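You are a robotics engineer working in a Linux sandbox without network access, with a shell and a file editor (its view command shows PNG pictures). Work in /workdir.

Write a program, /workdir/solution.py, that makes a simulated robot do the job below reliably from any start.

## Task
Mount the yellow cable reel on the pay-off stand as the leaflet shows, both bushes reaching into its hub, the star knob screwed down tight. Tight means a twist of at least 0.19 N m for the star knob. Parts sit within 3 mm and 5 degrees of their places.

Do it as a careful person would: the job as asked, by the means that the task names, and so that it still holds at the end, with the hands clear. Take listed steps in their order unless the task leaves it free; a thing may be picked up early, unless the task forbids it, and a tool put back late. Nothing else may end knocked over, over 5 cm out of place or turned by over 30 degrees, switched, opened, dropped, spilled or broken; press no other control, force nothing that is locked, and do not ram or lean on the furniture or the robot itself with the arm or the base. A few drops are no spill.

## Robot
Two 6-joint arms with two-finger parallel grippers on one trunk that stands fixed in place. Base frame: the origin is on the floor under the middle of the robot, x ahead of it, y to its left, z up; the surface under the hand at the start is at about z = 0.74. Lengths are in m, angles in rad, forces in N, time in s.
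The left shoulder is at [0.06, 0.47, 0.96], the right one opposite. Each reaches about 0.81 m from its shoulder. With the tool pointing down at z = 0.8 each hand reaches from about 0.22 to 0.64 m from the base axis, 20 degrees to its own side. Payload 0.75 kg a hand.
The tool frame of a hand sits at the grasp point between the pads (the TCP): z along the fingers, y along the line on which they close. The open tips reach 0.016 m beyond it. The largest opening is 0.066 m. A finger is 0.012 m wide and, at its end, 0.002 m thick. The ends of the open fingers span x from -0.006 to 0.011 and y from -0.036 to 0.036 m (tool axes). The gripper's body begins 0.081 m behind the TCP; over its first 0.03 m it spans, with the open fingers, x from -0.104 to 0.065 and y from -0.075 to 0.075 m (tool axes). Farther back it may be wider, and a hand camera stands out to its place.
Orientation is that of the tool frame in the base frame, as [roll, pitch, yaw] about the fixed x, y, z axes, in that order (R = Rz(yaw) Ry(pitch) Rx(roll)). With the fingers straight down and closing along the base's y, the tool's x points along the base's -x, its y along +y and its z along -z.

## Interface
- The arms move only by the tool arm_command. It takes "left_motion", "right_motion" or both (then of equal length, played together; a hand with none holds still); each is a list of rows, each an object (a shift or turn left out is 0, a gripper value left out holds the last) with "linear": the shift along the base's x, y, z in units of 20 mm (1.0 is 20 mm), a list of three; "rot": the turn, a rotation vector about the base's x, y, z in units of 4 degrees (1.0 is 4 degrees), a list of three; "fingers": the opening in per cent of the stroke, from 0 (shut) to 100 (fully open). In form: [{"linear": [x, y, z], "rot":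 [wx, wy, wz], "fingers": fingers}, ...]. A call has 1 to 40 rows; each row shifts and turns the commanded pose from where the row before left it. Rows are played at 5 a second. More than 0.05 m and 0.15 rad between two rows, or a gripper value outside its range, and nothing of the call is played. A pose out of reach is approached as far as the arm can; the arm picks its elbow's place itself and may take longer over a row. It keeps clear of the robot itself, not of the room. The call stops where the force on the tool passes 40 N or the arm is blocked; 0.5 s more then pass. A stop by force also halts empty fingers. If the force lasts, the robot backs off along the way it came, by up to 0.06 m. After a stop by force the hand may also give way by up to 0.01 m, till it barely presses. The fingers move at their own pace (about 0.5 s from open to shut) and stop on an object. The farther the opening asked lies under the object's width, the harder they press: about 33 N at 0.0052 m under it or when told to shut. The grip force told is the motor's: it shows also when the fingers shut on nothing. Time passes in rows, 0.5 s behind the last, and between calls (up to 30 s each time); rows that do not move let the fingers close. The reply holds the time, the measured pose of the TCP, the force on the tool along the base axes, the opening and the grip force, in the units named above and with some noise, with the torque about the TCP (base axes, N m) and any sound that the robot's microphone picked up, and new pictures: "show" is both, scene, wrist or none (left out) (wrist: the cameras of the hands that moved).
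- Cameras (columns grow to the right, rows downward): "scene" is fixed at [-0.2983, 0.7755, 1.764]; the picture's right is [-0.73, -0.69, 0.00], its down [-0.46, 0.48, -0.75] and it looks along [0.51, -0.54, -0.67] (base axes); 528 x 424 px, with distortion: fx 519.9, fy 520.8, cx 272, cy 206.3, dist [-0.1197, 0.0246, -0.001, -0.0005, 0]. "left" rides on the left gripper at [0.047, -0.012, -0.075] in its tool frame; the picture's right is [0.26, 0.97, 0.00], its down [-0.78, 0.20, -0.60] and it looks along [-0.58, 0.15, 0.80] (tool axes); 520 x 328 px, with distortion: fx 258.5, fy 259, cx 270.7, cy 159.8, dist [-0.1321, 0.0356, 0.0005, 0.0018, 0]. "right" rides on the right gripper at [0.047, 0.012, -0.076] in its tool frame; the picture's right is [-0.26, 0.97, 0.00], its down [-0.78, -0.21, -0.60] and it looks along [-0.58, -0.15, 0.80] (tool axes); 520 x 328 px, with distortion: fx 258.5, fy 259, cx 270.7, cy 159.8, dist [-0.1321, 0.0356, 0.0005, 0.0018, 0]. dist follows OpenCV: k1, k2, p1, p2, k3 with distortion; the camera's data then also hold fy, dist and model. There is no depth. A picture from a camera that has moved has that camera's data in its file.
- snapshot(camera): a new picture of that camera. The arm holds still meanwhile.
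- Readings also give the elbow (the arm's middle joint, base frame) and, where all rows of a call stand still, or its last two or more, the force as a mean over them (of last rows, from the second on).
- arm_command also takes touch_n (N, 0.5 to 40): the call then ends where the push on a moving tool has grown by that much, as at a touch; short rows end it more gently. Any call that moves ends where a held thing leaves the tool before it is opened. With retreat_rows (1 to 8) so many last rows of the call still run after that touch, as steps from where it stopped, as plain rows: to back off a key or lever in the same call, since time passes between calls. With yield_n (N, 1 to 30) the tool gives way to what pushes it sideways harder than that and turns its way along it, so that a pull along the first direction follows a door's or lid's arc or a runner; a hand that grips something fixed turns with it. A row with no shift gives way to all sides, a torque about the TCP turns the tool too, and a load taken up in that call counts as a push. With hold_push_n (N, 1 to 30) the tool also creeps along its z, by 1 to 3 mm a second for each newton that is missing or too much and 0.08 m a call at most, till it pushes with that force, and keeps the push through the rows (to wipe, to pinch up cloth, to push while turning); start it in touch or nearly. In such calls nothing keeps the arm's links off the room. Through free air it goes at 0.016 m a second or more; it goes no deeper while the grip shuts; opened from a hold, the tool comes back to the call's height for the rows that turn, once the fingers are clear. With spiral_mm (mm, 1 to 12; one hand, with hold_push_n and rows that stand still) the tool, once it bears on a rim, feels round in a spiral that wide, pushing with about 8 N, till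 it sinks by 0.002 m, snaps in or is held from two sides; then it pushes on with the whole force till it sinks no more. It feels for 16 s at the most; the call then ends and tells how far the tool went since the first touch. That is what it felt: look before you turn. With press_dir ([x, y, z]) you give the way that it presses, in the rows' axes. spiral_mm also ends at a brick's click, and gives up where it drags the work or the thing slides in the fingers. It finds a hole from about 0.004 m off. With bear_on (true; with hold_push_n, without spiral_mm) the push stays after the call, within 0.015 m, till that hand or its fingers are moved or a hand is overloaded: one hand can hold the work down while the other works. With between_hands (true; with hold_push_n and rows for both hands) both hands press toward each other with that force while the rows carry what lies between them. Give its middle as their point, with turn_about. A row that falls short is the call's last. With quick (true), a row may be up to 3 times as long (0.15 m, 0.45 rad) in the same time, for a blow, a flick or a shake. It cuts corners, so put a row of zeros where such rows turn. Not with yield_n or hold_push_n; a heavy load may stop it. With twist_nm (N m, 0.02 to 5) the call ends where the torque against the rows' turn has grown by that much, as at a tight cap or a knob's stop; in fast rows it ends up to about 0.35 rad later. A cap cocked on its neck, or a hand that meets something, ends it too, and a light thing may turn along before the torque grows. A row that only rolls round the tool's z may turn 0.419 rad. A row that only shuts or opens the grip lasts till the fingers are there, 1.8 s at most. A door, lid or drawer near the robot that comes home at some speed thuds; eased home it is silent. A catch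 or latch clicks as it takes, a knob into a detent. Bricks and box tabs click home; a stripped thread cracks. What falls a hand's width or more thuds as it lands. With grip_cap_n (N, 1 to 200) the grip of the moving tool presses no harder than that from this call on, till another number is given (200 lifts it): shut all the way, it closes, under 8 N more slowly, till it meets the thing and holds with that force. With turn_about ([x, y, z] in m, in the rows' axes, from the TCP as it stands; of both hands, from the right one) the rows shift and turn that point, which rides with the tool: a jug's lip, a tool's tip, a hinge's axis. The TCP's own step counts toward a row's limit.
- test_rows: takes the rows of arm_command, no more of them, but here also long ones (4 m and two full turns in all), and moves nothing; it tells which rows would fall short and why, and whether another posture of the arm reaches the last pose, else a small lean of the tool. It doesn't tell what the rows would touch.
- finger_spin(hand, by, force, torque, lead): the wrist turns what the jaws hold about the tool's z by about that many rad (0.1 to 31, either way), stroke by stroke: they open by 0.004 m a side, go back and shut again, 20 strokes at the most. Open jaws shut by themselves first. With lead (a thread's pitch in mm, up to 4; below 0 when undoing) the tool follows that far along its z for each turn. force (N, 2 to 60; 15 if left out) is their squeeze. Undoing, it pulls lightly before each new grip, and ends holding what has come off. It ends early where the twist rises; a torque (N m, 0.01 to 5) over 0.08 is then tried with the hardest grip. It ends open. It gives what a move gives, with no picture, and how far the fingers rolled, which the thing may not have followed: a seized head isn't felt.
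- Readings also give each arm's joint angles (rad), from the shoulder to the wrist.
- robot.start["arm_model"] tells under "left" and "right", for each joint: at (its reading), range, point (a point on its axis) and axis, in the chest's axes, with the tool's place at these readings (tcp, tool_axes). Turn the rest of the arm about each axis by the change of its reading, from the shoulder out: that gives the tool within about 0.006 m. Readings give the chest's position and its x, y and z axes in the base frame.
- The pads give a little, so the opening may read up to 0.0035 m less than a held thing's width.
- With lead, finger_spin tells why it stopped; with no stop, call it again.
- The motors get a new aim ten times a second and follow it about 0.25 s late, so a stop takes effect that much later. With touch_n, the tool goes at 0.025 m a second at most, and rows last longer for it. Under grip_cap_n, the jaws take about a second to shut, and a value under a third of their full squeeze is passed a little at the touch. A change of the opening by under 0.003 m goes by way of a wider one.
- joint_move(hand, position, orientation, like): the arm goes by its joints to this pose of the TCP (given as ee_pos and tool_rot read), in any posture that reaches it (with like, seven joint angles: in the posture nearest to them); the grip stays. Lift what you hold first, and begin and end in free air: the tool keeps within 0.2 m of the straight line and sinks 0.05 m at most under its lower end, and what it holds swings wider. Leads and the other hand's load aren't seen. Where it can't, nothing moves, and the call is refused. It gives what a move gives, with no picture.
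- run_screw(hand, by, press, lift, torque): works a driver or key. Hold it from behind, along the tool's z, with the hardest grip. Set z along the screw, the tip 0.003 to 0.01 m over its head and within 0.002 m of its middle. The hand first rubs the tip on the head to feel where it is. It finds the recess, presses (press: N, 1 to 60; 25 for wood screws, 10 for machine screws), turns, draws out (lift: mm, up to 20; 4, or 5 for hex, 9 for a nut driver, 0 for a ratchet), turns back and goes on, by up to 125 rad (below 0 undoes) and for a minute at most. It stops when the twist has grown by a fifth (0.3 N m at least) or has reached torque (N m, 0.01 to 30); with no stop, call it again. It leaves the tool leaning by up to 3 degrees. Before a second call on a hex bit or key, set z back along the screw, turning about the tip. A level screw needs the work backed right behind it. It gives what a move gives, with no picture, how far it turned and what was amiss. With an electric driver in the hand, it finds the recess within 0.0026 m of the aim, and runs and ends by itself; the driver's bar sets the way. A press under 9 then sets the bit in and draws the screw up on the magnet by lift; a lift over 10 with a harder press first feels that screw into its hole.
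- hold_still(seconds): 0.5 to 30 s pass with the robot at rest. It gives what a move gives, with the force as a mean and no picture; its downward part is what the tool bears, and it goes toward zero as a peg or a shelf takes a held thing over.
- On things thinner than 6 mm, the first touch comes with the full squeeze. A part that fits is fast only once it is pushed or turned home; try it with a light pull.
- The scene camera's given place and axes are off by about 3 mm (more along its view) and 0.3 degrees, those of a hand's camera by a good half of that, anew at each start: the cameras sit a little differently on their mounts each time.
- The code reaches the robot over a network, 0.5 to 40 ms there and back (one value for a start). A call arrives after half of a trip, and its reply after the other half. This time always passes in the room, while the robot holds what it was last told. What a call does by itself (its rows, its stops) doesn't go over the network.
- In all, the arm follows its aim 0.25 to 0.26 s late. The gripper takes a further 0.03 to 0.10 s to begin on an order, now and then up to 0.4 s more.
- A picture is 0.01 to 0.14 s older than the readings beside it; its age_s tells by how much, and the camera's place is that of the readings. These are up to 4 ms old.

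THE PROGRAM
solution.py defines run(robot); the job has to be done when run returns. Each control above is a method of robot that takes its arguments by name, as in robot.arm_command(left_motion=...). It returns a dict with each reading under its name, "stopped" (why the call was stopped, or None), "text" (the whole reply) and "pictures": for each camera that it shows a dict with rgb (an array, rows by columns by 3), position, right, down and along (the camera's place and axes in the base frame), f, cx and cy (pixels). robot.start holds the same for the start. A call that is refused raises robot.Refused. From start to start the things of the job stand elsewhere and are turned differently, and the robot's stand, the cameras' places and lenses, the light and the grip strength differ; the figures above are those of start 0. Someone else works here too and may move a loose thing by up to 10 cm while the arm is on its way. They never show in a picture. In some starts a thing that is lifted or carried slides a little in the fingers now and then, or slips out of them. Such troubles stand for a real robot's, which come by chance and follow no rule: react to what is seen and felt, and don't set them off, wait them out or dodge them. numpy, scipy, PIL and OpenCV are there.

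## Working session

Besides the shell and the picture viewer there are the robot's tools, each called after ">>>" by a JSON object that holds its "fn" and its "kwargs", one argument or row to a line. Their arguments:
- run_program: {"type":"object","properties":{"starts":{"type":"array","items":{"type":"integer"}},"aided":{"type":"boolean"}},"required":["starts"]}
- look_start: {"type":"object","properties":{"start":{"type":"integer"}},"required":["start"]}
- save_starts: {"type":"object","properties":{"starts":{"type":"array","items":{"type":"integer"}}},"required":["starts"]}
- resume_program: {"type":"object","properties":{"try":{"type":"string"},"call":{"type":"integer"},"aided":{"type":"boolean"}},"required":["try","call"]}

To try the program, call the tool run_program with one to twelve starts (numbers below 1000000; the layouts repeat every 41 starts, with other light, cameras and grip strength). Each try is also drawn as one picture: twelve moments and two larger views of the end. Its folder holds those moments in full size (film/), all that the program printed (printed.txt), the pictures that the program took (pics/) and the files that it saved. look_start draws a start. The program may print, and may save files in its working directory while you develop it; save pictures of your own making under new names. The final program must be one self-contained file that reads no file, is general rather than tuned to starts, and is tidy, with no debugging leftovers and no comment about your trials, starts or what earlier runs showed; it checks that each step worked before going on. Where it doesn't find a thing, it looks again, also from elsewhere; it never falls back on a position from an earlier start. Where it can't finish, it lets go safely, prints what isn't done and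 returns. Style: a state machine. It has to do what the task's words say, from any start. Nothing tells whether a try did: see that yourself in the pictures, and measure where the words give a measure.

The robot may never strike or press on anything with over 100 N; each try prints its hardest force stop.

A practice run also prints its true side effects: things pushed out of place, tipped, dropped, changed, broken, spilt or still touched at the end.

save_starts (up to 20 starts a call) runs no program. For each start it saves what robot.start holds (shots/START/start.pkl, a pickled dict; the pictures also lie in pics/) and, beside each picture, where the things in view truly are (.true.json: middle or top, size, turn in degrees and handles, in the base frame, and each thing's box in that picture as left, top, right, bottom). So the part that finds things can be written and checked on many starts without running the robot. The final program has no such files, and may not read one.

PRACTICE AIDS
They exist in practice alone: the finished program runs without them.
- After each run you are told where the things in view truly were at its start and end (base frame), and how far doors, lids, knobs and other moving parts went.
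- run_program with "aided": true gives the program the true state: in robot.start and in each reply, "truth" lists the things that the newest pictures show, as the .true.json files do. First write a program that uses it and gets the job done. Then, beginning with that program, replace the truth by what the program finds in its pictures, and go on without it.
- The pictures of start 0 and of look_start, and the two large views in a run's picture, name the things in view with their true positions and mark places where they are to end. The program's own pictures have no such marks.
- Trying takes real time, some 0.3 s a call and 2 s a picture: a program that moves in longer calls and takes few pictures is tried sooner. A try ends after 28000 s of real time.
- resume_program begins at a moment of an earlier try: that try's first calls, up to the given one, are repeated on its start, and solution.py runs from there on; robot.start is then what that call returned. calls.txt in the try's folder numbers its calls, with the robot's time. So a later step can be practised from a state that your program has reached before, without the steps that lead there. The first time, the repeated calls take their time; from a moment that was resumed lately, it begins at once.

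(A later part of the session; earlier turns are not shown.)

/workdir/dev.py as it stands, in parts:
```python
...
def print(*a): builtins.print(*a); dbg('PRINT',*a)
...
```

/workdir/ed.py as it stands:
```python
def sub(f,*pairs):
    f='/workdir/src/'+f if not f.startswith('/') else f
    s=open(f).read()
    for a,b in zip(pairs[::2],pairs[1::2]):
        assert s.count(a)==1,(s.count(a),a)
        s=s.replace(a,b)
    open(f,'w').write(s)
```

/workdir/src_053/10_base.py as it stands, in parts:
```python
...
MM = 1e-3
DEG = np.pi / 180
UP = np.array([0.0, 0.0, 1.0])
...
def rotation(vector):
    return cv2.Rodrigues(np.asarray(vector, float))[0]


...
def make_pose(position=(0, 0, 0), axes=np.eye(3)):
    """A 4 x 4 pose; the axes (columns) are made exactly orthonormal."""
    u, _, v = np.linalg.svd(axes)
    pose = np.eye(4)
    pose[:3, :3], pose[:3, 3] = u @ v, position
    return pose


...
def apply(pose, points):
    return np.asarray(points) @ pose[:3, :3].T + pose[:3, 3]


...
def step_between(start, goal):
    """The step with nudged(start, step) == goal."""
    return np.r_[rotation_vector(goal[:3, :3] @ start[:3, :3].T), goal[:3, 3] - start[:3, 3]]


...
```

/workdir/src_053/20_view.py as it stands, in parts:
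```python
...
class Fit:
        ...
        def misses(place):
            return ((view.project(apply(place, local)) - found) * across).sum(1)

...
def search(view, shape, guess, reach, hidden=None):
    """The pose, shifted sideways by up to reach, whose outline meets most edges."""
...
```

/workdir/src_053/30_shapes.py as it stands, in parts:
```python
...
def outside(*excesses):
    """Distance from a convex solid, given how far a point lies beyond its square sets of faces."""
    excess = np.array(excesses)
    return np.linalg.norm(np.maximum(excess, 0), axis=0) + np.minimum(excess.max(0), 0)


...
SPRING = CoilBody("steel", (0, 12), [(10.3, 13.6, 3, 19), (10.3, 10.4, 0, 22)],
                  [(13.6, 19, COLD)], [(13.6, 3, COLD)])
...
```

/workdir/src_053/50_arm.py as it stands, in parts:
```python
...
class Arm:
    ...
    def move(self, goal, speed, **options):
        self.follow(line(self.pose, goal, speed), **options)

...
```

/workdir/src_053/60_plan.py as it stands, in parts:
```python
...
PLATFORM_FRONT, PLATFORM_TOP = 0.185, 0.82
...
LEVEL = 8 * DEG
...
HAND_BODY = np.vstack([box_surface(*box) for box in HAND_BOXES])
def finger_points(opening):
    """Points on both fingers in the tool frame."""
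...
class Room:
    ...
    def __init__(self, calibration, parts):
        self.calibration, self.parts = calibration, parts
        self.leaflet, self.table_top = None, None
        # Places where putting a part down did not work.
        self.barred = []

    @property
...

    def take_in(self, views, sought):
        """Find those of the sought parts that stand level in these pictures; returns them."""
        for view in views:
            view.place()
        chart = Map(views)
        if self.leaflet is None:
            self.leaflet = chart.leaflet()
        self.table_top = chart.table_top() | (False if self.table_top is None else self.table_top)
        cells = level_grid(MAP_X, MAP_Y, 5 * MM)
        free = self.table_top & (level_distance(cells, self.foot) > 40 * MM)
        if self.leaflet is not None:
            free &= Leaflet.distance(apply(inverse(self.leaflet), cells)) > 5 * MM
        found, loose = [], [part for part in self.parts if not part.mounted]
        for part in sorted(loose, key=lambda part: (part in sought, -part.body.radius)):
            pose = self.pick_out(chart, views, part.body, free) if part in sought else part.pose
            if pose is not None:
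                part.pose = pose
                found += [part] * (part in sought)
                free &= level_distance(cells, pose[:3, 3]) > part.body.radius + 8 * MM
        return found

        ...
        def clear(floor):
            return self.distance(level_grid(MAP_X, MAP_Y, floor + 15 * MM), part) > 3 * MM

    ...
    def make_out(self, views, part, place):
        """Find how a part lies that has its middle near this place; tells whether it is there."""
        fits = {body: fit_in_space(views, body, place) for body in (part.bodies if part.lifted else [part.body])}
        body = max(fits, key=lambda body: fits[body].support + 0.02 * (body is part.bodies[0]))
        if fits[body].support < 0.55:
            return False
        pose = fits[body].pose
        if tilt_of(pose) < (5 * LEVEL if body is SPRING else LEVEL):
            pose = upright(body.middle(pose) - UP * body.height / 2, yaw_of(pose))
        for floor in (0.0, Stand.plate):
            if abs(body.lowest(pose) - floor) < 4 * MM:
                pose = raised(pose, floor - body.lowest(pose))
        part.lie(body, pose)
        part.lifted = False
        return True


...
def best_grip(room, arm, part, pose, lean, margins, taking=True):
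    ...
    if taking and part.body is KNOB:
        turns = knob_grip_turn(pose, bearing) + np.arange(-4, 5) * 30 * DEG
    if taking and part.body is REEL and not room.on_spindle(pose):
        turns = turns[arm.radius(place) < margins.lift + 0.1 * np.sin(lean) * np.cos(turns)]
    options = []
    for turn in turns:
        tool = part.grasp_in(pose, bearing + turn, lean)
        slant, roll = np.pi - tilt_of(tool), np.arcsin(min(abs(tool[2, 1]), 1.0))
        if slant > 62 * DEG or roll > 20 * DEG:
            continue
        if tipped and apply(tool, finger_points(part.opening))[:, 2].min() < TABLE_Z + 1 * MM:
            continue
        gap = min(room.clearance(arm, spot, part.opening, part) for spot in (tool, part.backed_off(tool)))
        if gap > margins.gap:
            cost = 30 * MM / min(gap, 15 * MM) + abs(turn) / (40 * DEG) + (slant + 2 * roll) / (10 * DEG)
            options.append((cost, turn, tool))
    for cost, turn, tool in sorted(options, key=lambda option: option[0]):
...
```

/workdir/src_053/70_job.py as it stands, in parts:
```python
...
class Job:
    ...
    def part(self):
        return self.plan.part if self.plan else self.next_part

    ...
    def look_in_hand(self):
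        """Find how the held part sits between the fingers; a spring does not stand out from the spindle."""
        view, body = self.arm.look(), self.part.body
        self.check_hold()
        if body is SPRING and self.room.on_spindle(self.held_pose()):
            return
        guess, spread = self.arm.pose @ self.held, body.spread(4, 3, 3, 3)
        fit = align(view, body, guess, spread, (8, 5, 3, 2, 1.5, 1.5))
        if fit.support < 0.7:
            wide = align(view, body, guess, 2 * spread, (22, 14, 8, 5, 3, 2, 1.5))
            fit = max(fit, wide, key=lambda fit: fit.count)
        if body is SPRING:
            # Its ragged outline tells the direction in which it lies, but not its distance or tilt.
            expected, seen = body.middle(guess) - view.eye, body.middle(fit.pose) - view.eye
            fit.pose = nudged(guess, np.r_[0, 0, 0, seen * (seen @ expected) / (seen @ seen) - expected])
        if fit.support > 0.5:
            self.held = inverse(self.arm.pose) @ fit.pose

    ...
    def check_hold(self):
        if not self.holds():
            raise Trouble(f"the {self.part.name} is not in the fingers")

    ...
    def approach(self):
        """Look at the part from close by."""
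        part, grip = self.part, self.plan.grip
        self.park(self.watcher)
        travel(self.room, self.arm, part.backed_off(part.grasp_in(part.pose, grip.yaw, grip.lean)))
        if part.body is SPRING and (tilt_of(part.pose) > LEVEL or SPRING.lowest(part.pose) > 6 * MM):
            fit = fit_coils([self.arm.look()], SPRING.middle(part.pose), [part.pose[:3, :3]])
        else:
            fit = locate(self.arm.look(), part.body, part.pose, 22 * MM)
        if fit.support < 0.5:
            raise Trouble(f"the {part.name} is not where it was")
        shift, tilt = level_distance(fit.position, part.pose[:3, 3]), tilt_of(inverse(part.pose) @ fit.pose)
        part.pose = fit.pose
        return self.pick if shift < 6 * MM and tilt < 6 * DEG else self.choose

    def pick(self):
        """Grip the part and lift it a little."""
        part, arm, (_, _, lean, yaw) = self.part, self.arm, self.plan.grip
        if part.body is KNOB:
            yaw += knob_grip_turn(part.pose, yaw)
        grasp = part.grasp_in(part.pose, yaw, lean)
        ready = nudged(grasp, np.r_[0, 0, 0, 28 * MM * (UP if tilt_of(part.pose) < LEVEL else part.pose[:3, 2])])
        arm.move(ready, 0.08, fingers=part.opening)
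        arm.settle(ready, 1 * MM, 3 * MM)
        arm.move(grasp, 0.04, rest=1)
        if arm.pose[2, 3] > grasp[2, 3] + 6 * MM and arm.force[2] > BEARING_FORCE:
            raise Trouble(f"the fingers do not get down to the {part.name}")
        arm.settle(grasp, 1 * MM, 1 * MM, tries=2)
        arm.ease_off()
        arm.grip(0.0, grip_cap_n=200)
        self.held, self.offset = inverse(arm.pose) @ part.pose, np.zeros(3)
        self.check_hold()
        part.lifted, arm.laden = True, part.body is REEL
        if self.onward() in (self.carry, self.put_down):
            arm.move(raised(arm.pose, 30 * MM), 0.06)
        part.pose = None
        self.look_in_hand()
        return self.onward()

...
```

```bash
cd /workdir; for s in 331 332; do echo "=== $s"; awk '/TEST DROP/{f=1} f' runs/052_start$s/dbg.txt | cut -c1-170 | head -60; done
```

```text
=== 331
PRINT Trouble: TEST DROP.
232 t323 RECOVER
235 t326 SEARCH
    246 SPACE spring n3 s0.27 t54 at[ 0.561 -0.043  0.856] 1s true [0.364, -0.364, 0.753] t90 y-2.0
    252 SPACE spring n3 s0.54 t72 at[ 0.363 -0.36   0.751] 1s true [0.364, -0.364, 0.753] t90 y-2.0
    272 SPACE spring n3 s0.43 t72 at[ 0.462 -0.104  0.856] 1s true [0.364, -0.364, 0.753] t90 y-2.0
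    304 SPACE spring n3 s0.29 t54 at[ 0.53  -0.067  0.881] 1s true [0.364, -0.364, 0.753] t90 y-2.0
PRINT The spring is nowhere to be seen.
306 t446 GIVE_UP
PRINT Not done: spring, star knob.
end t450 [('reel', [0.546, -0.08, 0.812], 0), ('bush', [0.547, -0.08, 0.843], 180), ('spring', [0.364, -0.364, 0.753], 90), ('knob', [0.606, -0.439, 0.752], 0)]
=== 332
PRINT Trouble: TEST DROP.
190 t262 RECOVER
193 t265 CHECK
    196 watch stand s1.00 n76 d[-1.5  3.1  1.2] r[0. 0. 0.] at[ 0.6 -0.9 -0.3] tilt0.0 
    199 watch stand s1.00 n72 d[-1.4 -3.2  1.6] r[-0. -0.  0.] at[ 0.6  0.4 -0.7] tilt0.0 
PRINT The spring is not on the spindle.
199 t277 SEARCH
    211 SPACE spring n3 s0.81 t36 at[ 0.38  -0.019  0.856] 1s true [0.384, -0.014, 0.855] t61 y-3.0
211 t302 CHOOSE
    plan spring right lean 20 turn 0 cost 7.0 at [ 0.38  -0.019  0.845] stop None
211 t302 APPROACH
    215 COILS s0.64 d[-0.5 -3.   0. ] at[ 0.379 -0.022  0.856] true [0.384, -0.014, 0.855] t61 y-3.0
215 t306 PICK
    219 grip w25.9 F [-2.1 -3.2  2.9]
    221 look_in_hand spring s0.58 n23 d[-1.9 -1.9  3.4] r[-0.1  1.   0. ] at[-15.9 -41.9 136.1] tilt1.3 true [0.386, -0.016, 0.884] t69 y-9.0
    221 look_in_hand spring s0.67 n24 d[4.4 6.6 2.5] r[16.  -7.6 -0. ] at[ -9.6 -33.4 135.2] tilt17.4 true [0.386, -0.016, 0.884] t69 y-9.0
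221 t314 CARRY
225 t317 THREAD_SPRING
    231 held at [  2.    5.4 156.3] F [ 2.6  6.1 20.6] off [0. 0. 0.]
    238 held at [  5.2   3.9 154.5] F [ 2.5  3.5 27. ] off [2.8 4.1 0. ]
    245 held at [  1.8   2.3 153.1] F [ 1.5  0.6 21.2] off [-2.8 -4.1 -0. ]
PRINT Trouble: the spring does not go over the stud.
246 t339 RECOVER
247 t340 CARRY
251 t343 THREAD_SPRING
    257 held at [  3.7   4.6 153.6] F [ 1.2  0.5 13.2] off [0. 0. 0.]
    263 held at [  3.5   3.7 154.3] F [ 1.7  1.5 14.2] off [2.8 4.1 0. ]
    270 held at [  3.5   2.4 153.3] F [ 1.   1.6 14. ] off [-2.8 -4.1 -0. ]
PRINT Trouble: the spring does not go over the stud.
271 t364 RECOVER
272 t364 CARRY
276 t368 THREAD_SPRING
    279 held at [  2.5   3.3 153.9] F [ 1.3  1.9 11.4] off [0. 0. 0.]
    284 held at [  3.5   3.6 154.2] F [ 0.5  1.6 12.5] off [2.8 4.1 0. ]
    288 held at [  2.7   4.2 153.4] F [ 1.8  1.5 14.8] off [-2.8 -4.1 -0. ]
PRINT Trouble: the spring does not go over the stud.
289 t383 RECOVER
290 t384 PUT_DOWN
    294 look_in_hand spring s0.62 n22 d[ 2.7 -1.5  0.5] r[ 0.5  0.2 -0. ] at[ 110.2 -554.5   28.3] tilt0.5 true [0.506, -0.534, 0.776] t82 y-97.0
    294 look_in_hand spring s0.79 n31 d[ 6.7 -2.4 -1.8] r[  1.6 -10.5  -1.6] at[ 114.2 -555.4   26. ] tilt10.6 true [0.506, -0.534, 0.776] t82 y-97.0
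298 t398 CHOOSE
    plan spring right lean 20 turn -10 cost 4.2 at [ 0.509 -0.535  0.74 ] stop None
298 t398 APPROACH
    302 approach spring s0.56 n37 d[-0.3  0.6  0.2] r[ 0.  0. -0.] at[ 119.3 -559.1    0.2] tilt0.0 true [0.51, -0.537, 0.753] t90 y-108.0
302 t403 CHOOSE
    plan spring right lean 20 turn 0 cost 4.0 at [ 0.513 -0.541  0.74 ] stop None
302 t403 APPROACH
    306 approach spring s0.59 n38 d[ 0.6 -0.6 -0.5] r[-0.  0. -0.] at[ 120.3 -558.3   -0.3] tilt0.0 true [0.51, -0.537, 0.753] t90 y-108.0
306 t408 PICK
    311 grip w26.2 F [-4.   1.   1.8]
    313 look_in_hand spring s0.89 n36 d[-3.2 -0.5  4.9] r[-3.1 -3.4 -0. ] at[ 117.1 -558.7   34.3] tilt4.6 true [0.508, -0.538, 0.785] t89 y-102.0
313 t416 CARRY
317 t424 THREAD_SPRING
    320 held at [  1.1   2.3 146.8] F [ 1.4  2.9 11.6] off [0. 0. 0.]
    327 held at [ -1.   -0.7 140.8] F [-0.7  0.2  1.7] off [2.8 4.1 0. ]
    331 held at [  0.4   1.3 126.1] F [-2.2 -3.1  7.9] off [2.8 4.1 0. ]
   [stop 332] stopped in row 5 (right hand): it sank and bears again, or is held from two sides; the commanded pose is now the measured one
   [332] {'the right tool went since the first touch': [-0.005, -0.0041, -0.0165]}
    332 held at [ -4.5  -2.7 109.4] F [-1.8 -2.5  6.1] off [2.8 4.1 0. ]
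334 t452 CHECK
```

```bash
cd /workdir; awk '/^--- 376 /{f=1} /^--- 388 /{f=0} f' runs/052_start339/replies.txt | cut -c1-330; cat v.py | head -30; sed -n '/^def stripes/,/^def spring_seated/p' src/40_find.py
```

```text
--- 376 arm_command {'right_motion': 1, 'show': 'wrist'}
t: 580.2 | right_ee_pos: [0.2515, -0.0232, 0.8013] | right_tool_rot: [3.065, -0.334, -0.257] | right_ft_force: [0.7, 0.7, 1.0] | right_mean force: [0.24, 0.97, 2.68] | right_torque: [-0.19, 0.07, -0.09] | right_gripper_width: 0.0655 | right_finger_force: 0.0 | right_joint angles: [1.302, 0.714, 0.0, 1.414, -0.374, 1.121, -1.391]
--- 377 arm_command {'right_motion': 4}
t: 581.6 | right_ee_pos: [0.2406, -0.02, 0.7789] | right_tool_rot: [3.063, -0.331, -0.256] | right_ft_force: [0.2, 2.3, 2.2] | right_torque: [-0.15, 0.06, -0.07] | right_gripper_width: 0.0456 | right_finger_force: 0.0 | right_joint angles: [1.323, 0.757, 0.0, 1.415, -0.377, 1.086, -1.353] | right hand out of reach, approached as
--- 378 arm_command {'right_motion': 2}
t: 582.3 | right_ee_pos: [0.2406, -0.0201, 0.7785] | right_tool_rot: [3.065, -0.331, -0.256] | right_ft_force: [0.4, 2.3, 1.8] | right_torque: [-0.19, 0.07, -0.09] | right_gripper_width: 0.0456 | right_finger_force: 0.2 | right_joint angles: [1.323, 0.757, 0.0, 1.417, -0.377, 1.082, -1.353] | right hand out of reach, approached 
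--- 379 arm_command {'right_motion': 2}
t: 583.1 | right_ee_pos: [0.2405, -0.02, 0.7785] | right_tool_rot: [3.065, -0.334, -0.257] | right_ft_force: [0.5, 1.6, 1.5] | right_torque: [-0.16, 0.05, -0.09] | right_gripper_width: 0.0456 | right_finger_force: 0.0 | right_joint angles: [1.323, 0.757, 0.0, 1.417, -0.377, 1.082, -1.353] | right hand out of reach, approached as
--- 380 arm_command {'right_motion': 2}
t: 583.8 | right_ee_pos: [0.2405, -0.0201, 0.7783] | right_tool_rot: [3.063, -0.334, -0.255] | right_ft_force: [0.0, 2.5, 2.0] | right_torque: [-0.15, 0.06, -0.04] | right_gripper_width: 0.0456 | right_finger_force: 0.0 | right_joint angles: [1.323, 0.757, 0.0, 1.417, -0.377, 1.082, -1.353] | right hand out of reach, approached 
--- 381 arm_command {'right_motion': 2}
t: 584.6 | right_ee_pos: [0.2404, -0.0202, 0.7782] | right_tool_rot: [3.063, -0.334, -0.255] | right_ft_force: [0.2, 1.9, 2.0] | right_torque: [-0.14, 0.0, -0.08] | right_gripper_width: 0.0456 | right_finger_force: 0.0 | right_joint angles: [1.323, 0.757, 0.0, 1.417, -0.377, 1.082, -1.353] | right hand out of reach, approached a
--- 382 arm_command {'right_motion': 2}
t: 585.3 | right_ee_pos: [0.2404, -0.0203, 0.778] | right_tool_rot: [3.063, -0.334, -0.255] | right_ft_force: [0.2, 1.6, 2.3] | right_torque: [-0.16, 0.05, -0.09] | right_gripper_width: 0.0456 | right_finger_force: 0.0 | right_joint angles: [1.323, 0.757, 0.0, 1.417, -0.377, 1.082, -1.353] | right hand out of reach, approached a
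--- 383 arm_command {'right_motion': 5}
t: 586.1 | right_ee_pos: [0.2403, -0.0206, 0.7779] | right_tool_rot: [3.063, -0.334, -0.255] | right_ft_force: [0.4, 1.5, 1.2] | right_torque: [-0.15, 0.03, -0.09] | right_gripper_width: 0.0456 | right_finger_force: 0.0 | right_joint angles: [1.323, 0.759, 0.0, 1.419, -0.377, 1.082, -1.353] | right hand out of reach, approached 
--- 384 arm_command {'right_motion': 2}
t: 586.8 | right_ee_pos: [0.2403, -0.0207, 0.7778] | right_tool_rot: [3.063, -0.334, -0.255] | right_ft_force: [0.1, 2.1, 1.2] | right_torque: [-0.13, 0.02, -0.08] | right_gripper_width: 0.0456 | right_finger_force: 0.1 | right_joint angles: [1.323, 0.759, 0.0, 1.419, -0.377, 1.082, -1.353] | right hand out of reach, approached 
--- 385 arm_command {'right_motion': 2}
t: 587.6 | right_ee_pos: [0.2403, -0.0208, 0.7776] | right_tool_rot: [3.063, -0.334, -0.255] | right_ft_force: [-0.2, 1.2, 2.0] | right_torque: [-0.14, 0.08, -0.05] | right_gripper_width: 0.0456 | right_finger_force: 0.1 | right_joint angles: [1.325, 0.759, 0.0, 1.419, -0.377, 1.082, -1.353] | right hand out of reach, approached
--- 386 arm_command {'right_motion': 1, 'grip_cap_n': 200}
t: 588.5 | right_ee_pos: [0.2401, -0.0212, 0.7765] | right_tool_rot: [3.065, -0.334, -0.257] | right_ft_force: [2.2, 2.9, 1.3] | right_mean force: [0.57, 2.82, 0.94] | right_torque: [-0.17, 0.02, -0.13] | right_gripper_width: 0.0 | right_finger_force: 26.1 | right_joint angles: [1.325, 0.759, 0.0, 1.424, -0.38, 1.075, -1.347] | 
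--- 387 arm_command {'right_motion': 1}
t: 589.3 | right_ee_pos: [0.2401, -0.0213, 0.7764] | right_tool_rot: [3.065, -0.334, -0.257] | right_ft_force: [0.8, 3.3, 1.1] | right_mean force: [0.94, 3.12, 0.78] | right_torque: [-0.17, 0.02, -0.09] | right_gripper_width: 0.0 | right_finger_force: 26.0 | right_joint angles: [1.325, 0.759, 0.0, 1.424, -0.38, 1.075, -1.347] | 
from tl import *
def L(run):
    D=pickle.load(open(f'/workdir/runs/{run}/log.pkl','rb'))
    for l in D['log']: l['rgb']=cv2.imdecode(l['png'],1)
    return D
def at(D,c): return [l for l in D['log'] if l['call']==c][0]
def outl(v,b,pose):
    p,_,_=b.outline(apply(inverse(pose),v.eye)); return apply(pose,p)
def fitview(l,k=-1):
    v=mkview(l)
    if l['fits']: v.pose=l['fits'][k]['cam']; v.tool=l['fits'][k]['tool']
    return v
def stripes(view, place):
    """For each pixel, the doubled direction across lines as fine as the spring's wire; its length is their clarity."""
    scale = view.focal[0] * MM / np.linalg.norm(place - view.eye)
    light = np.log(cv2.GaussianBlur(view.rgb.mean(2), (0, 0), 0.5) + 20)
    kernel = cv2.getStructuringElement(cv2.MORPH_ELLIPSE, (2 * int(2.2 * scale) + 3,) * 2)
    coarse = sum(cv2.morphologyEx(light, kind, kernel) for kind in (cv2.MORPH_OPEN, cv2.MORPH_CLOSE)) / 2
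    y, x = np.gradient(light - coarse)
    tensor = cv2.GaussianBlur(cv2.merge([x * x - y * y, 2 * x * y, x * x + y * y]), (0, 0), 2 * scale)
    return tensor[..., :2] / (tensor[..., 2:] + 0.015 ** 2)


def fit_coils(views, place, turns):
    """Fit the spring by the stripes of its coils, in one of these turns, with its middle near and level with place."""
    maps = [stripes(view, place) for view in views]

    def scores(view, seen, pose, shifts):
        points, tangents = SPRING.coils(apply(inverse(pose), view.eye))
        x, y = view.normals(apply(pose, points), tangents @ pose[:3, :3].T)[2].T
        pixels = view.project(apply(pose, points) + shifts[:, None]).astype(np.float32)
        match = (cv2.remap(seen, pixels, None, cv2.INTER_LINEAR) * np.c_[x * x - y * y, 2 * x * y]).sum(2)
        return np.minimum(2.5 * match, 0.9).mean(1)

    def best_shift(pose, reach, step):
        ticks = np.arange(-reach, reach + step / 2, step)
        shifts = np.stack(np.meshgrid(ticks, ticks, [0.0]), -1).reshape(-1, 3)
        score = np.mean([scores(view, seen, pose, shifts) for view, seen in zip(views, maps)], 0)
        return Fit(nudged(pose, np.r_[0, 0, 0, shifts[score.argmax()]]), support=score.max())

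    def best(middle, turns, reach, step):
        return max((best_shift(SPRING.about(middle, axes), reach, step) for axes in turns), key=lambda fit: fit.support)

    pose = best(place, turns, 21 * MM, 3 * MM).pose
    return best(SPRING.middle(pose), [rotation(UP * yaw * DEG) @ pose[:3, :3] for yaw in (0, 7, -7)], 3 * MM, 0.5 * MM)


def fit_in_space(views, body, place):
    """Fit a body that lies anyhow with its middle near this place."""
    def best_shift(pose, reach, step):
        ticks = np.arange(-reach, reach + step / 2, step)
        shifts = np.stack(np.meshgrid(ticks, ticks, ticks), -1).reshape(-1, 3)
        score = sum(edge_scores(view, body, pose, shifts, step) for view in views)
        return score.max(), nudged(pose, np.r_[0, 0, 0, shifts[score.argmax()]])

    def refined(pose):
        for spans in ((5, 3, 2), (3, 2, 1.5), (2, 1.5)):
            fits = [align(view, body, pose, [6 * DEG] * 3 + [2 * MM] * 3, spans) for view in views]
            pose = merged(fits, pose)
        fits = [align(view, body, pose, [0.5 * DEG] * 3 + [0.5 * MM] * 3, (2, 1.5)) for view in views]
        return Fit(pose, support=np.mean([fit.support for fit in fits]))

    if body is SPRING:
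        return fit_coils(views, place, attitudes(body))
    middle = body.middle(best_shift(body.about(place, np.eye(3)), 21 * MM, 3 * MM)[1])
    guesses = sorted((best_shift(body.about(middle, axes), 7.5 * MM, 2.5 * MM) for axes in attitudes(body)),
                     key=lambda guess: -guess[0])
    return max((refined(pose) for _, pose in guesses[:4]), key=lambda fit: fit.support)


def fit_stand(view, guess, bare=True, rough=False, hidden=None):
    """The stand's pose as it appears in this picture, or None."""
    spread = [(1.5 if bare else 0.3) * DEG] * 3 + [6 * MM] * 3
    wide = [6 * DEG] * 3 + [0.03] * 3 if rough else spread
    fit = align(view, Stand(bare, GREEN), guess, wide, (20, 14, 9, 6, 4, 2.5) if rough else (8, 5, 3), hidden)
    if fit.support > 0.45:
        start = fit.pose if bare else nudged(guess, np.r_[0, 0, 0, fit.position - guess[:3, 3]])
        fit = align(view, Stand(bare, GREEN - 0.7 * BRIGHT), start, spread, (3, 2, 1.5, 1.5), hidden)
    return fit if fit.support > 0.55 and fit.count > 40 else None


def spring_seated(view, seat):
```

```bash
cd /workdir; awk '/^--- 377 /{f=1} /^--- 378 /{f=0} f' runs/052_start339/replies.txt | cut -c300-; for f in runs/04[4-9]*/replies.txt runs/05*/replies.txt; do c=$(grep -c "out of reach" $f); [ $c -gt 0 ] && echo "$f $c: $(grep -B1 'out of reach' $f | grep '^--- ' | awk '{printf $2" "}' | cut -c1-120)"; done; grep -ho "hand out of reach.*" runs/0[45]*/replies.txt | sed 's/[0-9.]\+/N/g' | sort | uniq -c | sort -rn | head
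```

```text
and out of reach, approached as far as the arm can: row 3 (row 3: the arm would meet the robot's body; short by 0.004 m and 0.0 rad) | right joints allow a turn about the tool's z of: [0.175, -0.524]
runs/044_start127/replies.txt 1: 80 
runs/052_start336/replies.txt 1: 321 
runs/052_start339/replies.txt 9: 377 378 379 380 381 382 383 384 385 
      9 hand out of reach, approached as far as the arm can: row N (row N: the arm would meet the robot's body; short by N m and N rad) | right joints allow a turn about the tool's z of: [N, -N]
      7 hand out of reach, approached as far as the arm can: row N (row N: the arm is stretched; short by N m and N rad) | right joints allow a turn about the tool's z of: [N, -N]
      5 hand out of reach, approached as far as the arm can: row N (row N: the arm is stretched; short by N m and N rad) | left joints allow a turn about the tool's z of: [N, -N]
      3 hand out of reach, approached as far as the arm can: row N (row N: joint N at its end (N is at the shoulder); short by N m and N rad) | right joints allow a turn about the tool's z of: [N, -N]
      1 hand out of reach, approached as far as the arm can: row N (row N: the arm is stretched; short by N m and N rad) | left joints allow a turn about the tool's z of: [N, -N] | stops so far: N, the hardest at N N
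      1 hand out of reach, approached as far as the arm can: row N (row N: the arm can't take that pose from this posture; short by N m and N rad) | right joints allow a turn about the tool's z of: [N, -N] | stops so far: N, the hardest at N N
      1 hand out of reach, approached as far as the arm can: row N (row N: the arm can't take that pose from this posture; short by N m and N rad) | right joints allow a turn about the tool's z of: [N, -N]
      1 hand out of reach, approached as far as the arm can: row N (row N: the arm can't take that pose from this posture; short by N m and N rad) | left joints allow a turn about the tool's z of: [N, -N]
```

```bash
cd /workdir; export MALLOC_TRIM_THRESHOLD_=1000000000 MALLOC_MMAP_THRESHOLD_=1000000000; cat > /tmp/q.py <<'E'
import sys; sys.path.insert(0,'/workdir')
from tl import *
import re
def gap(p,r):
    ax=rotation(UP*r[2])@rotation([0,r[1],0])@rotation([r[0],0,0]); T=make_pose(p,ax)
    P=np.vstack([apply(T,HAND_BODY),apply(T,finger_points(.046))])
    g=outside(P[:,0]-PLATFORM_FRONT,P[:,2]-PLATFORM_TOP); k=g.argmin()
    return g[k],P[k]
print(gap([0.2405,-0.02,0.7782],[3.063,-0.334,-0.255]))
out=[]
for f in sorted(glob.glob('/workdir/runs/04[4-9]*/replies.txt')+glob.glob('/workdir/runs/05*/replies.txt')):
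    best=None
    for l in open(f):
        m=re.search(r'_ee_pos: (\[.*?\]) \| \w+_tool_rot: (\[.*?\])',l)
        if m:
            p,r=eval(m.group(1)),eval(m.group(2))
            if p[0]<0.32 and p[2]<0.85:
                g,P=gap(p,r)
                if best is None or g<best[0]: best=(round(g,4),P.round(3),p,r,'out of reach' in l)
    if best: out.append((best,f.split('/')[-2]))
for b in sorted(out,key=lambda b:b[0][0])[:14]: print(b)
E
python /tmp/q.py
```

```text
(np.float64(0.006191308812541853), array([ 0.18772411, -0.05945105,  0.82555981]))
((np.float64(-0.0001), array([ 0.185, -0.03 ,  0.811]), [0.2743, -0.0107, 0.7648], [-3.075, 0.305, -2.52], False), '052_start334')
((np.float64(0.004), array([ 0.189, -0.051,  0.82 ]), [0.2479, -0.0281, 0.7687], [3.093, -0.014, 1.552], False), '049_start36')
((np.float64(0.0043), array([ 0.187, -0.061,  0.824]), [0.2401, -0.0213, 0.7764], [3.065, -0.334, -0.257], False), '052_start339')
((np.float64(0.0046), array([ 0.19 , -0.052,  0.818]), [0.2484, -0.0291, 0.7674], [3.091, -0.005, 1.56], False), '051_start364')
((np.float64(0.0078), array([0.192, 0.132, 0.822]), [0.2635, 0.1009, 0.7653], [-3.138, 0.075, -3.124], False), '052_start335')
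((np.float64(0.0084), array([ 0.193, -0.416,  0.823]), [0.2547, -0.3391, 0.7682], [3.121, 0.606, -1.41], False), '045_start175')
((np.float64(0.0093), array([ 0.194, -0.055,  0.823]), [0.2709, -0.1081, 0.7609], [3.047, 0.32, 1.468], False), '052_start340')
((np.float64(0.0095), array([0.194, 0.172, 0.823]), [0.2649, 0.1476, 0.7635], [-3.142, 0.033, -3.037], False), '052_start328')
((np.float64(0.0098), array([0.195, 0.058, 0.807]), [0.2149, 0.0107, 0.7639], [3.122, 0.278, 0.213], False), '052_start342')
((np.float64(0.0101), array([0.194, 0.171, 0.824]), [0.2652, 0.1458, 0.7638], [3.14, 0.031, -3.039], False), '050_start287')
((np.float64(0.0104), array([0.195, 0.17 , 0.824]), [0.2659, 0.1455, 0.7642], [-3.14, 0.035, -3.032], False), '044_start123')
((np.float64(0.0108), array([0.196, 0.057, 0.807]), [0.2162, 0.0096, 0.7645], [3.114, 0.274, 0.211], False), '047_start260')
((np.float64(0.0113), array([ 0.196, -0.037,  0.817]), [0.2371, -0.0644, 0.7713], [-3.115, 0.365, 0.88], False), '044_start130')
((np.float64(0.0113), array([ 0.195, -0.093,  0.824]), [0.2711, -0.0815, 0.7662], [-3.127, 0.051, -2.55], False), '050_start320')
```

```bash
cd /workdir; export MALLOC_TRIM_THRESHOLD_=1000000000 MALLOC_MMAP_THRESHOLD_=1000000000; cat > /tmp/e.py <<'E'
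import sys; sys.path.insert(0,'/workdir')
from ed import sub
sub('60_plan.py',
'''        # Places where putting a part down did not work.
        self.barred = []
''','''        # Places where putting a part down did not work, and grasps that did not take hold.
        self.barred, self.missed = [], []
''',
'''    def take_in(self, views, sought):''','''    def misses(self, tool):
        """How often a grasp much like this one has not taken hold."""
        steps = [step_between(tool, grasp) for grasp in self.missed]
        return sum(np.linalg.norm(step[:3]) < 20 * DEG and np.linalg.norm(step[3:]) < 12 * MM for step in steps)

    def take_in(self, views, sought):''',
'''        if fits[body].support < 0.55:''','''        if fits[body].support < (0.5 if body is SPRING else 0.55):''',
'''        if slant > 62 * DEG or roll > 20 * DEG:''','''        if slant > 62 * DEG or roll > 20 * DEG or room.misses(tool) > 1:''')
sub('70_job.py',
'''shift < 6 * MM and tilt < 6 * DEG''','''shift < 6 * MM and tilt < LEVEL''',
'''        arm.move(ready, 0.08, fingers=part.opening)
''','''        self.room.missed.append(grasp)
        arm.move(ready, 0.08, fingers=part.opening)
''',
'''        self.check_hold()
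        part.lifted, arm.laden''','''        self.check_hold()
        self.room.missed.clear()
        part.lifted, arm.laden''')
E
python /tmp/e.py; diff -r src src_053; cat src/10_base.py; grep -n "not in the fingers" -B12 runs/044_start124/dbg.txt | cut -c1-170 | sed -n 1,50p
```

```text
diff -r src/60_plan.py src_053/60_plan.py
92,93c92,93
<         # Places where putting a part down did not work, and grasps that did not take hold.
<         self.barred, self.missed = [], []
---
>         # Places where putting a part down did not work.
>         self.barred = []
131,135d130
<     def misses(self, tool):
<         """How often a grasp much like this one has not taken hold."""
<         steps = [step_between(tool, grasp) for grasp in self.missed]
<         return sum(np.linalg.norm(step[:3]) < 20 * DEG and np.linalg.norm(step[3:]) < 12 * MM for step in steps)
< 
194c189
<         if fits[body].support < (0.5 if body is SPRING else 0.55):
---
>         if fits[body].support < 0.55:
242c237
<         if slant > 62 * DEG or roll > 20 * DEG or room.misses(tool) > 1:
---
>         if slant > 62 * DEG or roll > 20 * DEG:
diff -r src/70_job.py src_053/70_job.py
356c356
<         return self.pick if shift < 6 * MM and tilt < LEVEL else self.choose
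---
>         return self.pick if shift < 6 * MM and tilt < 6 * DEG else self.choose
365d364
<         self.room.missed.append(grasp)
376d374
<         self.room.missed.clear()
"""Mount the cable reel on its pay-off stand and screw the star knob tight.

The leaflet's order on the spindle, from below: cork disc, bush with its neck up, reel, bush with
its neck down, spring, star knob. Things are found in the hands' pictures by their colours and then
measured by fitting their outlines; pictures of the stand also calibrate both arms. One hand carries
each part onto the spindle while the other watches from the side. Job is the state machine.
"""
from collections import namedtuple
from functools import partial
from itertools import islice, product, takewhile

import cv2
import numpy as np
from scipy.ndimage import gaussian_filter1d

MM = 1e-3
DEG = np.pi / 180
UP = np.array([0.0, 0.0, 1.0])
TABLE_Z = 0.74


# ---------------------------------------------------------------- poses

def rotation(vector):
    return cv2.Rodrigues(np.asarray(vector, float))[0]


def rotation_vector(matrix):
    skew = 0.5 * (matrix - matrix.T)[[2, 0, 1], [1, 2, 0]]
    sine, cosine = np.linalg.norm(skew), 0.5 * (np.trace(matrix) - 1)
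    if cosine < -0.99:
        return cv2.Rodrigues(np.ascontiguousarray(matrix))[0].ravel()
    return skew * np.arctan2(sine, cosine) / max(sine, 1e-12)


def make_pose(position=(0, 0, 0), axes=np.eye(3)):
    """A 4 x 4 pose; the axes (columns) are made exactly orthonormal."""
    u, _, v = np.linalg.svd(axes)
    pose = np.eye(4)
    pose[:3, :3], pose[:3, 3] = u @ v, position
    return pose


def upright(position, yaw=0.0):
    return make_pose(position, rotation(UP * yaw))


def inverse(pose):
    return np.linalg.inv(pose)


def apply(pose, points):
    return np.asarray(points) @ pose[:3, :3].T + pose[:3, 3]


def nudged(pose, step):
    """The pose turned by step[:3] about its own origin and shifted by step[3:]."""
    out = pose.copy()
    out[:3, :3] = rotation(step[:3]) @ pose[:3, :3]
    out[:3, 3] += step[3:]
    return out


def raised(pose, height):
    return nudged(pose, np.r_[0, 0, 0, 0, 0, height])


def step_between(start, goal):
    """The step with nudged(start, step) == goal."""
    return np.r_[rotation_vector(goal[:3, :3] @ start[:3, :3].T), goal[:3, 3] - start[:3, 3]]


def yaw_of(pose):
    return np.arctan2(pose[1, 0], pose[0, 0])


def tilt_of(pose):
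    return np.arccos(np.clip(pose[2, 2], -1, 1))


def tipping_of(pose):
    """The pose without its spin: at its place, with the least turn that takes the vertical to its z."""
    hinge = np.cross(UP, pose[:3, 2])
    return make_pose(pose[:3, 3], rotation(hinge * tilt_of(pose) / max(np.linalg.norm(hinge), 1e-9)))


def spin_of(pose):
    return yaw_of(inverse(tipping_of(pose)) @ pose)


def wrapped(angle, period=2 * np.pi):
    return (angle + period / 2) % period - period / 2


def heading(angle):
    return np.stack([np.cos(angle), np.sin(angle), 0 * angle], -1)


def level_distance(a, b):
    return np.linalg.norm((np.asarray(a)[..., :2] - np.asarray(b)[..., :2]), axis=-1)


def tool_axes(yaw, lean=0.0):
    """Fingers down, then leaning so that they point toward the heading yaw."""
    return rotation(UP * yaw) @ rotation([0, -lean, 0]) @ np.diag([-1.0, 1.0, -1.0])

157-305 t510 CARRY
158-PRINT Trouble: TEST DROP.
159-307 t514 RECOVER
160-310 t517 SEARCH
161-    320 SPACE knob n3 s0.78 t9 at[ 0.405 -0.339  0.744] 11s true [0.399, -0.342, 0.752] t180 y92.0
162-    320 SPACE knob^ n3 s0.96 t0 at[ 0.406 -0.339  0.751] 14s true [0.399, -0.342, 0.752] t180 y92.0
163-320 t537 CHOOSE
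164-    plan star knob right lean -48 turn -30 cost 9.3 at [ 0.406 -0.339  0.74 ] stop (array([ 0.4  , -0.175,  0.767]), 105, 90)
165-320 t537 APPROACH
166-    323 approach knob s0.86 n117 d[-0.2 -0.1 -0.3] r[ 0.   0.1 -0.1] at[   5.3 -412.9   -0.3] tilt0.1 true [0.399, -0.342, 0.752] t180 y92.0
167-323 t572 PICK
168-    330 grip w37.7 F [-2.4  0.2 11.4]
169:PRINT Trouble: the star knob is not in the fingers.
170-330 t581 RECOVER
171-333 t586 SEARCH
172-338 t593 CHOOSE
173-    plan star knob right lean -48 turn 30 cost 9.3 at [ 0.406 -0.347  0.74 ] stop (array([ 0.4  , -0.175,  0.767]), 105, 90)
174-338 t593 APPROACH
175-    341 approach knob s0.87 n117 d[ 0.   0.2 -0. ] r[-0.2  0.1  0.5] at[   4.8 -419.8   -0. ] tilt0.3 true [0.398, -0.349, 0.752] t180 y91.0
176-341 t607 PICK
177-    351 grip w38.2 F [ 0.6  1.2 12.5]
178:PRINT Trouble: the star knob is not in the fingers.
179-351 t618 RECOVER
180-354 t624 SEARCH
181-359 t632 CHOOSE
182-    plan star knob right lean -48 turn -30 cost 9.3 at [ 0.411 -0.351  0.74 ] stop (array([ 0.4  , -0.175,  0.767]), 105, 90)
183-359 t632 APPROACH
184-    362 approach knob s0.85 n115 d[-0.4 -0.3 -0.3] r[-0.   0.1  0.9] at[   9.6 -425.2   -0.3] tilt0.1 true [0.403, -0.354, 0.752] t180 y91.0
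185-362 t647 PICK
186-    371 grip w37.8 F [ 1.1  0.8 13.4]
187:PRINT Trouble: the star knob is not in the fingers.
188-371 t657 RECOVER
189-374 t662 SEARCH
190-379 t670 CHOOSE
191-    plan star knob right lean -48 turn -30 cost 9.3 at [ 0.408 -0.359  0.74 ] stop (array([ 0.4  , -0.175,  0.767]), 105, 90)
192-379 t670 APPROACH
193-    382 approach knob s0.86 n118 d[-0.1 -0.1 -0.1] r[0.  0.2 0.3] at[   6.6 -432.5   -0.1] tilt0.2 true [0.4, -0.361, 0.752] t180 y93.0
194-382 t685 PICK
195-    388 grip w37.4 F [-0.1  0.6  9. ]
196:PRINT Trouble: the star knob is not in the fingers.
197-388 t692 RECOVER
198-391 t697 SEARCH
199-396 t704 CHOOSE
200-    plan star knob right lean -48 turn 30 cost 9.3 at [ 0.405 -0.366  0.74 ] stop (array([ 0.4  , -0.175,  0.767]), 105, 90)
201-396 t704 APPROACH
202-    399 approach knob s0.83 n113 d[ 0.3  0.1 -0.1] r[-0.3  0.1  0.2] at[   4.5 -439.5   -0.1] tilt0.3 true [0.397, -0.369, 0.752] t180 y94.0
203-399 t720 PICK
204-    404 grip w38.5 F [ 3.4  0.8 11.5]
205:PRINT Trouble: the star knob is not in the fingers.
206-404 t726 RECOVER
```

```bash
cd /workdir; cat src/[1-7]*.py > solution.py; python lint.py solution.py; rm -rf src_054; cp -r src src_054; cp solution.py cand_054.py
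```

```text
unused local outline eye
```

>>> {"fn": "run_program", "kwargs": {
  "starts": [452,455,459,462,466,469,473,476,480,483,487,491]
}}

```text
start 452: the program ran to its end; ended at 640 s after 353 calls; force stops 0; side effects: none; picture: runs/054_start452/film.png
truly, at the start (base frame, m): cork brake disc middle [0.256, 0.037, 0.744], turned 36.0 degrees; flanged bush middle [0.284, -0.071, 0.752], turned 36.0 degrees; yellow cable reel middle [0.487, 0.261, 0.773], turned 86.0 degrees; flanged bush middle [0.404, -0.152, 0.752], turned -67.0 degrees; brake spring middle [0.468, -0.253, 0.751], turned 113.0 degrees; star knob middle [0.363, -0.069, 0.752], turned 82.0 degrees
truly, at the end (base frame, m): yellow cable reel middle [0.398, 0.069, 0.812], turned 62.0 degrees; flanged bush middle [0.397, 0.07, 0.843], turned -26.0 degrees; brake spring middle [0.397, 0.07, 0.866], turned 114.0 degrees; star knob middle [0.397, 0.07, 0.89], turned 30.0 degrees; orbit crank middle [0.377, -0.815, 0.753], turned -90.0 degrees
Trouble: the cork disc is not in the fingers.
The cork disc is mounted.
The lower bush is mounted.
The reel is mounted.
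The upper bush is stuck above its seat.
The upper bush is mounted.
The spring is mounted.
The star knob is turned down with a twist of 0.73 N m.
The reel is mounted and the star knob is tight.

start 455: the program ran to its end; ended at 577 s after 307 calls; force stops 0; side effects: none; picture: runs/054_start455/film.png
truly, at the start (base frame, m): flanged bush middle [0.495, -0.279, 0.752], turned -124.0 degrees; yellow cable reel middle [0.384, 0.272, 0.773], turned 107.0 degrees; flanged bush middle [0.363, -0.171, 0.752], turned -90.0 degrees; brake spring middle [0.281, -0.242, 0.751], turned -5.0 degrees; star knob middle [0.507, -0.124, 0.752], turned 133.0 degrees
truly, at the end (base frame, m): yellow cable reel middle [0.397, 0.019, 0.812], turned 75.0 degrees; flanged bush middle [0.397, 0.02, 0.843], turned -49.0 degrees; brake spring middle [0.397, 0.021, 0.866], turned -51.0 degrees; star knob middle [0.397, 0.02, 0.89], turned 130.0 degrees
The cork disc is mounted.
The lower bush is mounted.
The reel is mounted.
The upper bush is mounted.
The spring is mounted.
The star knob is turned down with a twist of 0.61 N m.
The reel is mounted and the star knob is tight.

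start 459: the program ran to its end; ended at 664 s after 385 calls; force stops 0; side effects: none; picture: runs/054_start459/film.png
truly, at the start (base frame, m): cork brake disc middle [0.357, 0.015, 0.744], turned 134.0 degrees; flanged bush middle [0.462, -0.239, 0.752], turned 53.0 degrees; yellow cable reel middle [0.471, 0.325, 0.773], turned 17.0 degrees; flanged bush middle [0.416, -0.1, 0.752], turned -76.0 degrees; brake spring middle [0.326, 0.121, 0.751], turned 134.0 degrees; star knob middle [0.555, -0.215, 0.752], turned -21.0 degrees
truly, at the end (base frame, m): yellow cable reel middle [0.497, 0.12, 0.812], turned -3.0 degrees; flanged bush middle [0.497, 0.12, 0.843], turned -51.0 degrees; brake spring middle [0.497, 0.12, 0.866], turned 146.0 degrees; star knob middle [0.497, 0.12, 0.89], turned 21.0 degrees; orbit crank middle [0.477, -0.765, 0.753], turned -90.0 degrees
The cork disc is mounted.
Trouble: the right arm was stopped: stopped in row 7 (right hand): the held thing left the tool; the commanded pose is now the measured one.
The lower bush is mounted.
The reel is mounted.
The upper bush is mounted.
The spring is mounted.
The star knob is turned down with a twist of 0.70 N m.
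The reel is mounted and the star knob is tight.

start 462: the program ran to its end; ended at 603 s after 334 calls; force stops 0; side effects: none; picture: runs/054_start462/film.png
truly, at the start (base frame, m): cork brake disc middle [0.327, -0.221, 0.744], turned 18.0 degrees; flanged bush middle [0.265, -0.052, 0.752], turned -13.0 degrees; yellow cable reel middle [0.357, 0.252, 0.773], turned -76.0 degrees; flanged bush middle [0.373, -0.112, 0.752], turned -90.0 degrees; brake spring middle [0.441, -0.131, 0.751], turned -76.0 degrees; star knob middle [0.266, -0.343, 0.752], turned 49.0 degrees; pay-off leaflet middle [0.69, 0.145, 0.873], turned -91.0 degrees
truly, at the end (base frame, m): yellow cable reel middle [0.397, 0.07, 0.812], turned -90.0 degrees; flanged bush middle [0.397, 0.07, 0.843], turned -47.0 degrees; brake spring middle [0.397, 0.071, 0.866], turned -18.0 degrees; star knob middle [0.397, 0.07, 0.89], turned 13.0 degrees; orbit crank middle [0.377, -0.815, 0.753], turned -90.0 degrees
The cork disc is mounted.
The lower bush is mounted.
The reel is mounted.
The upper bush is mounted.
The spring is mounted.
Trouble: the right arm was stopped: stopped in row 3 (right hand): the held thing left the tool; the commanded pose is now the measured one.
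The star knob is turned down with a twist of 0.62 N m.
The reel is mounted and the star knob is tight.

start 466: the program ran to its end; ended at 541 s after 282 calls; force stops 0; side effects: none; picture: runs/054_start466/film.png
truly, at the start (base frame, m): 
truly, at the end (base frame, m): yellow cable reel middle [0.447, -0.08, 0.812], turned -87.0 degrees; flanged bush middle [0.447, -0.08, 0.843], turned -85.0 degrees; brake spring middle [0.447, -0.08, 0.866], turned -82.0 degrees; star knob middle [0.447, -0.08, 0.89], turned -30.0 degrees
The cork disc is mounted.
The lower bush is mounted.
The reel is mounted.
The upper bush is mounted.
The spring is mounted.
The star knob is turned down with a twist of 0.76 N m.
The reel is mounted and the star knob is tight.

start 469: the program ran to its end; ended at 596 s after 346 calls; force stops 0; side effects: none; picture: runs/054_start469/film.png
truly, at the start (base frame, m): cork brake disc middle [0.416, -0.476, 0.744], turned 138.0 degrees; flanged bush middle [0.555, -0.206, 0.752], turned -130.0 degrees; yellow cable reel middle [0.458, 0.17, 0.773], turned 95.0 degrees; flanged bush middle [0.552, -0.325, 0.752], turned -68.0 degrees; brake spring middle [0.338, -0.372, 0.751], turned 132.0 degrees; star knob middle [0.354, -0.09, 0.752], turned 151.0 degrees
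truly, at the end (base frame, m): yellow cable reel middle [0.497, -0.08, 0.812], turned 30.0 degrees; flanged bush middle [0.497, -0.08, 0.843], turned -33.0 degrees; brake spring middle [0.497, -0.081, 0.866], turned 113.0 degrees; star knob middle [0.497, -0.08, 0.89], turned 146.0 degrees
The cork disc is mounted.
The lower bush is mounted.
The reel is mounted.
The upper bush is mounted.
The spring is mounted.
The star knob is turned down with a twist of 0.61 N m.
The reel is mounted and the star knob is tight.

start 473: the program ran to its end; ended at 762 s after 457 calls; force stops 0; side effects: none; picture: runs/054_start473/film.png
truly, at the start (base frame, m): cork brake disc middle [0.596, -0.263, 0.744], turned 16.0 degrees; flanged bush middle [0.424, -0.287, 0.752], turned 120.0 degrees; yellow cable reel middle [0.544, 0.266, 0.773], turned 150.0 degrees; flanged bush middle [0.599, -0.132, 0.752], turned -102.0 degrees; brake spring middle [0.426, -0.195, 0.751], turned -109.0 degrees; star knob middle [0.406, 0.035, 0.752], turned -154.0 degrees; orbit crank middle [0.527, -0.815, 0.753], turned -90.0 degrees
truly, at the end (base frame, m): yellow cable reel middle [0.547, 0.07, 0.812], turned 104.0 degrees; flanged bush middle [0.547, 0.07, 0.843], turned -77.0 degrees; brake spring middle [0.547, 0.071, 0.866], turned -85.0 degrees; star knob middle [0.547, 0.07, 0.89], turned -175.0 degrees
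Trouble: the cork disc is not where it was.
The cork disc is mounted.
The lower bush is mounted.
The reel is mounted.
The upper bush is mounted.
The spring is mounted.
The star knob is turned down with a twist of 0.68 N m.
The reel is mounted and the star knob is tight.

start 476: the program ran to its end; ended at 663 s after 371 calls; force stops 0; side effects: none; picture: runs/054_start476/film.png
truly, at the start (base frame, m): 
truly, at the end (base frame, m): yellow cable reel middle [0.547, -0.031, 0.812], turned -121.0 degrees; flanged bush middle [0.547, -0.03, 0.843], turned -56.0 degrees; brake spring middle [0.546, -0.03, 0.866], turned 23.0 degrees; star knob middle [0.547, -0.03, 0.89], turned 118.0 degrees
The cork disc is mounted.
The lower bush is mounted.
The reel is mounted.
The upper bush is mounted.
The spring is mounted.
The star knob is turned down with a twist of 0.78 N m.
The reel is mounted and the star knob is tight.

start 480: the program ran to its end; ended at 576 s after 332 calls; force stops 0; side effects: none; picture: runs/054_start480/film.png
truly, at the start (base frame, m): cork brake disc middle [0.361, -0.293, 0.744], turned -131.0 degrees; flanged bush middle [0.283, -0.385, 0.752], turned 78.0 degrees; yellow cable reel middle [0.442, 0.291, 0.773], turned 35.0 degrees; flanged bush middle [0.376, -0.192, 0.752], turned -103.0 degrees; brake spring middle [0.54, -0.106, 0.751], turned 141.0 degrees; star knob middle [0.589, -0.229, 0.752], turned 68.0 degrees
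truly, at the end (base frame, m): yellow cable reel middle [0.397, 0.019, 0.812], turned 6.0 degrees; flanged bush middle [0.397, 0.02, 0.843], turned -59.0 degrees; brake spring middle [0.397, 0.02, 0.866], turned 160.0 degrees; star knob middle [0.397, 0.02, 0.89], turned 101.0 degrees
The cork disc is mounted.
The lower bush is mounted.
The reel is mounted.
The upper bush is mounted.
The spring is mounted.
The star knob is turned down with a twist of 0.71 N m.
The reel is mounted and the star knob is tight.

start 483: the program ran to its end; ended at 654 s after 379 calls; force stops 0; side effects: none; picture: runs/054_start483/film.png
truly, at the start (base frame, m): 
truly, at the end (base frame, m): yellow cable reel middle [0.546, -0.08, 0.812], turned -144.0 degrees; flanged bush middle [0.547, -0.08, 0.843], turned -53.0 degrees; brake spring middle [0.547, -0.08, 0.866], turned 13.0 degrees; star knob middle [0.547, -0.08, 0.89], turned 115.0 degrees
The cork disc is mounted.
The lower bush is mounted.
The reel is mounted.
The upper bush is mounted.
The spring is mounted.
The star knob is turned down with a twist of 0.73 N m.
The reel is mounted and the star knob is tight.

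start 487: the program ran to its end; ended at 571 s after 302 calls; force stops 0; side effects: none; picture: runs/054_start487/film.png
truly, at the start (base frame, m): cork brake disc middle [0.322, -0.012, 0.744], turned 50.0 degrees; flanged bush middle [0.405, -0.198, 0.752], turned 85.0 degrees; yellow cable reel middle [0.323, 0.37, 0.773], turned -40.0 degrees; flanged bush middle [0.447, -0.047, 0.752], turned -122.0 degrees; brake spring middle [0.449, -0.121, 0.751], turned -157.0 degrees; star knob middle [0.241, -0.184, 0.752], turned 40.0 degrees
truly, at the end (base frame, m): yellow cable reel middle [0.397, 0.12, 0.812], turned -61.0 degrees; flanged bush middle [0.397, 0.12, 0.843], turned -70.0 degrees; brake spring middle [0.397, 0.12, 0.866], turned -94.0 degrees; star knob middle [0.397, 0.12, 0.89], turned -44.0 degrees; orbit crank middle [0.377, -0.765, 0.753], turned -90.0 degrees
The cork disc is mounted.
The lower bush is mounted.
Trouble: the reel is not where it was.
The reel is mounted.
The upper bush is mounted.
The spring is mounted.
The star knob is turned down with a twist of 0.67 N m.
The reel is mounted and the star knob is tight.

start 491: the program ran to its end; ended at 596 s after 334 calls; force stops 0; side effects: none; picture: runs/054_start491/film.png
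truly, at the start (base frame, m): cork brake disc middle [0.247, -0.247, 0.744], turned 8.0 degrees; flanged bush middle [0.515, -0.105, 0.752], turned -102.0 degrees; yellow cable reel middle [0.406, 0.215, 0.773], turned -113.0 degrees; flanged bush middle [0.283, -0.141, 0.752], turned -112.0 degrees; brake spring middle [0.371, -0.173, 0.751], turned 67.0 degrees; star knob middle [0.406, -0.316, 0.752], turned 98.0 degrees; pay-off leaflet middle [0.7, -0.059, 0.873], turned -95.0 degrees
truly, at the end (base frame, m): yellow cable reel middle [0.397, 0.019, 0.812], turned -130.0 degrees; flanged bush middle [0.397, 0.02, 0.843], turned -139.0 degrees; brake spring middle [0.397, 0.019, 0.866], turned 58.0 degrees; star knob middle [0.397, 0.02, 0.89], turned 146.0 degrees
The cork disc is mounted.
The lower bush is mounted.
The reel is mounted.
The upper bush is stuck above its seat.
The upper bush is mounted.
The spring is mounted.
The star knob is turned down with a twist of 0.69 N m.
The reel is mounted and the star knob is tight.
```

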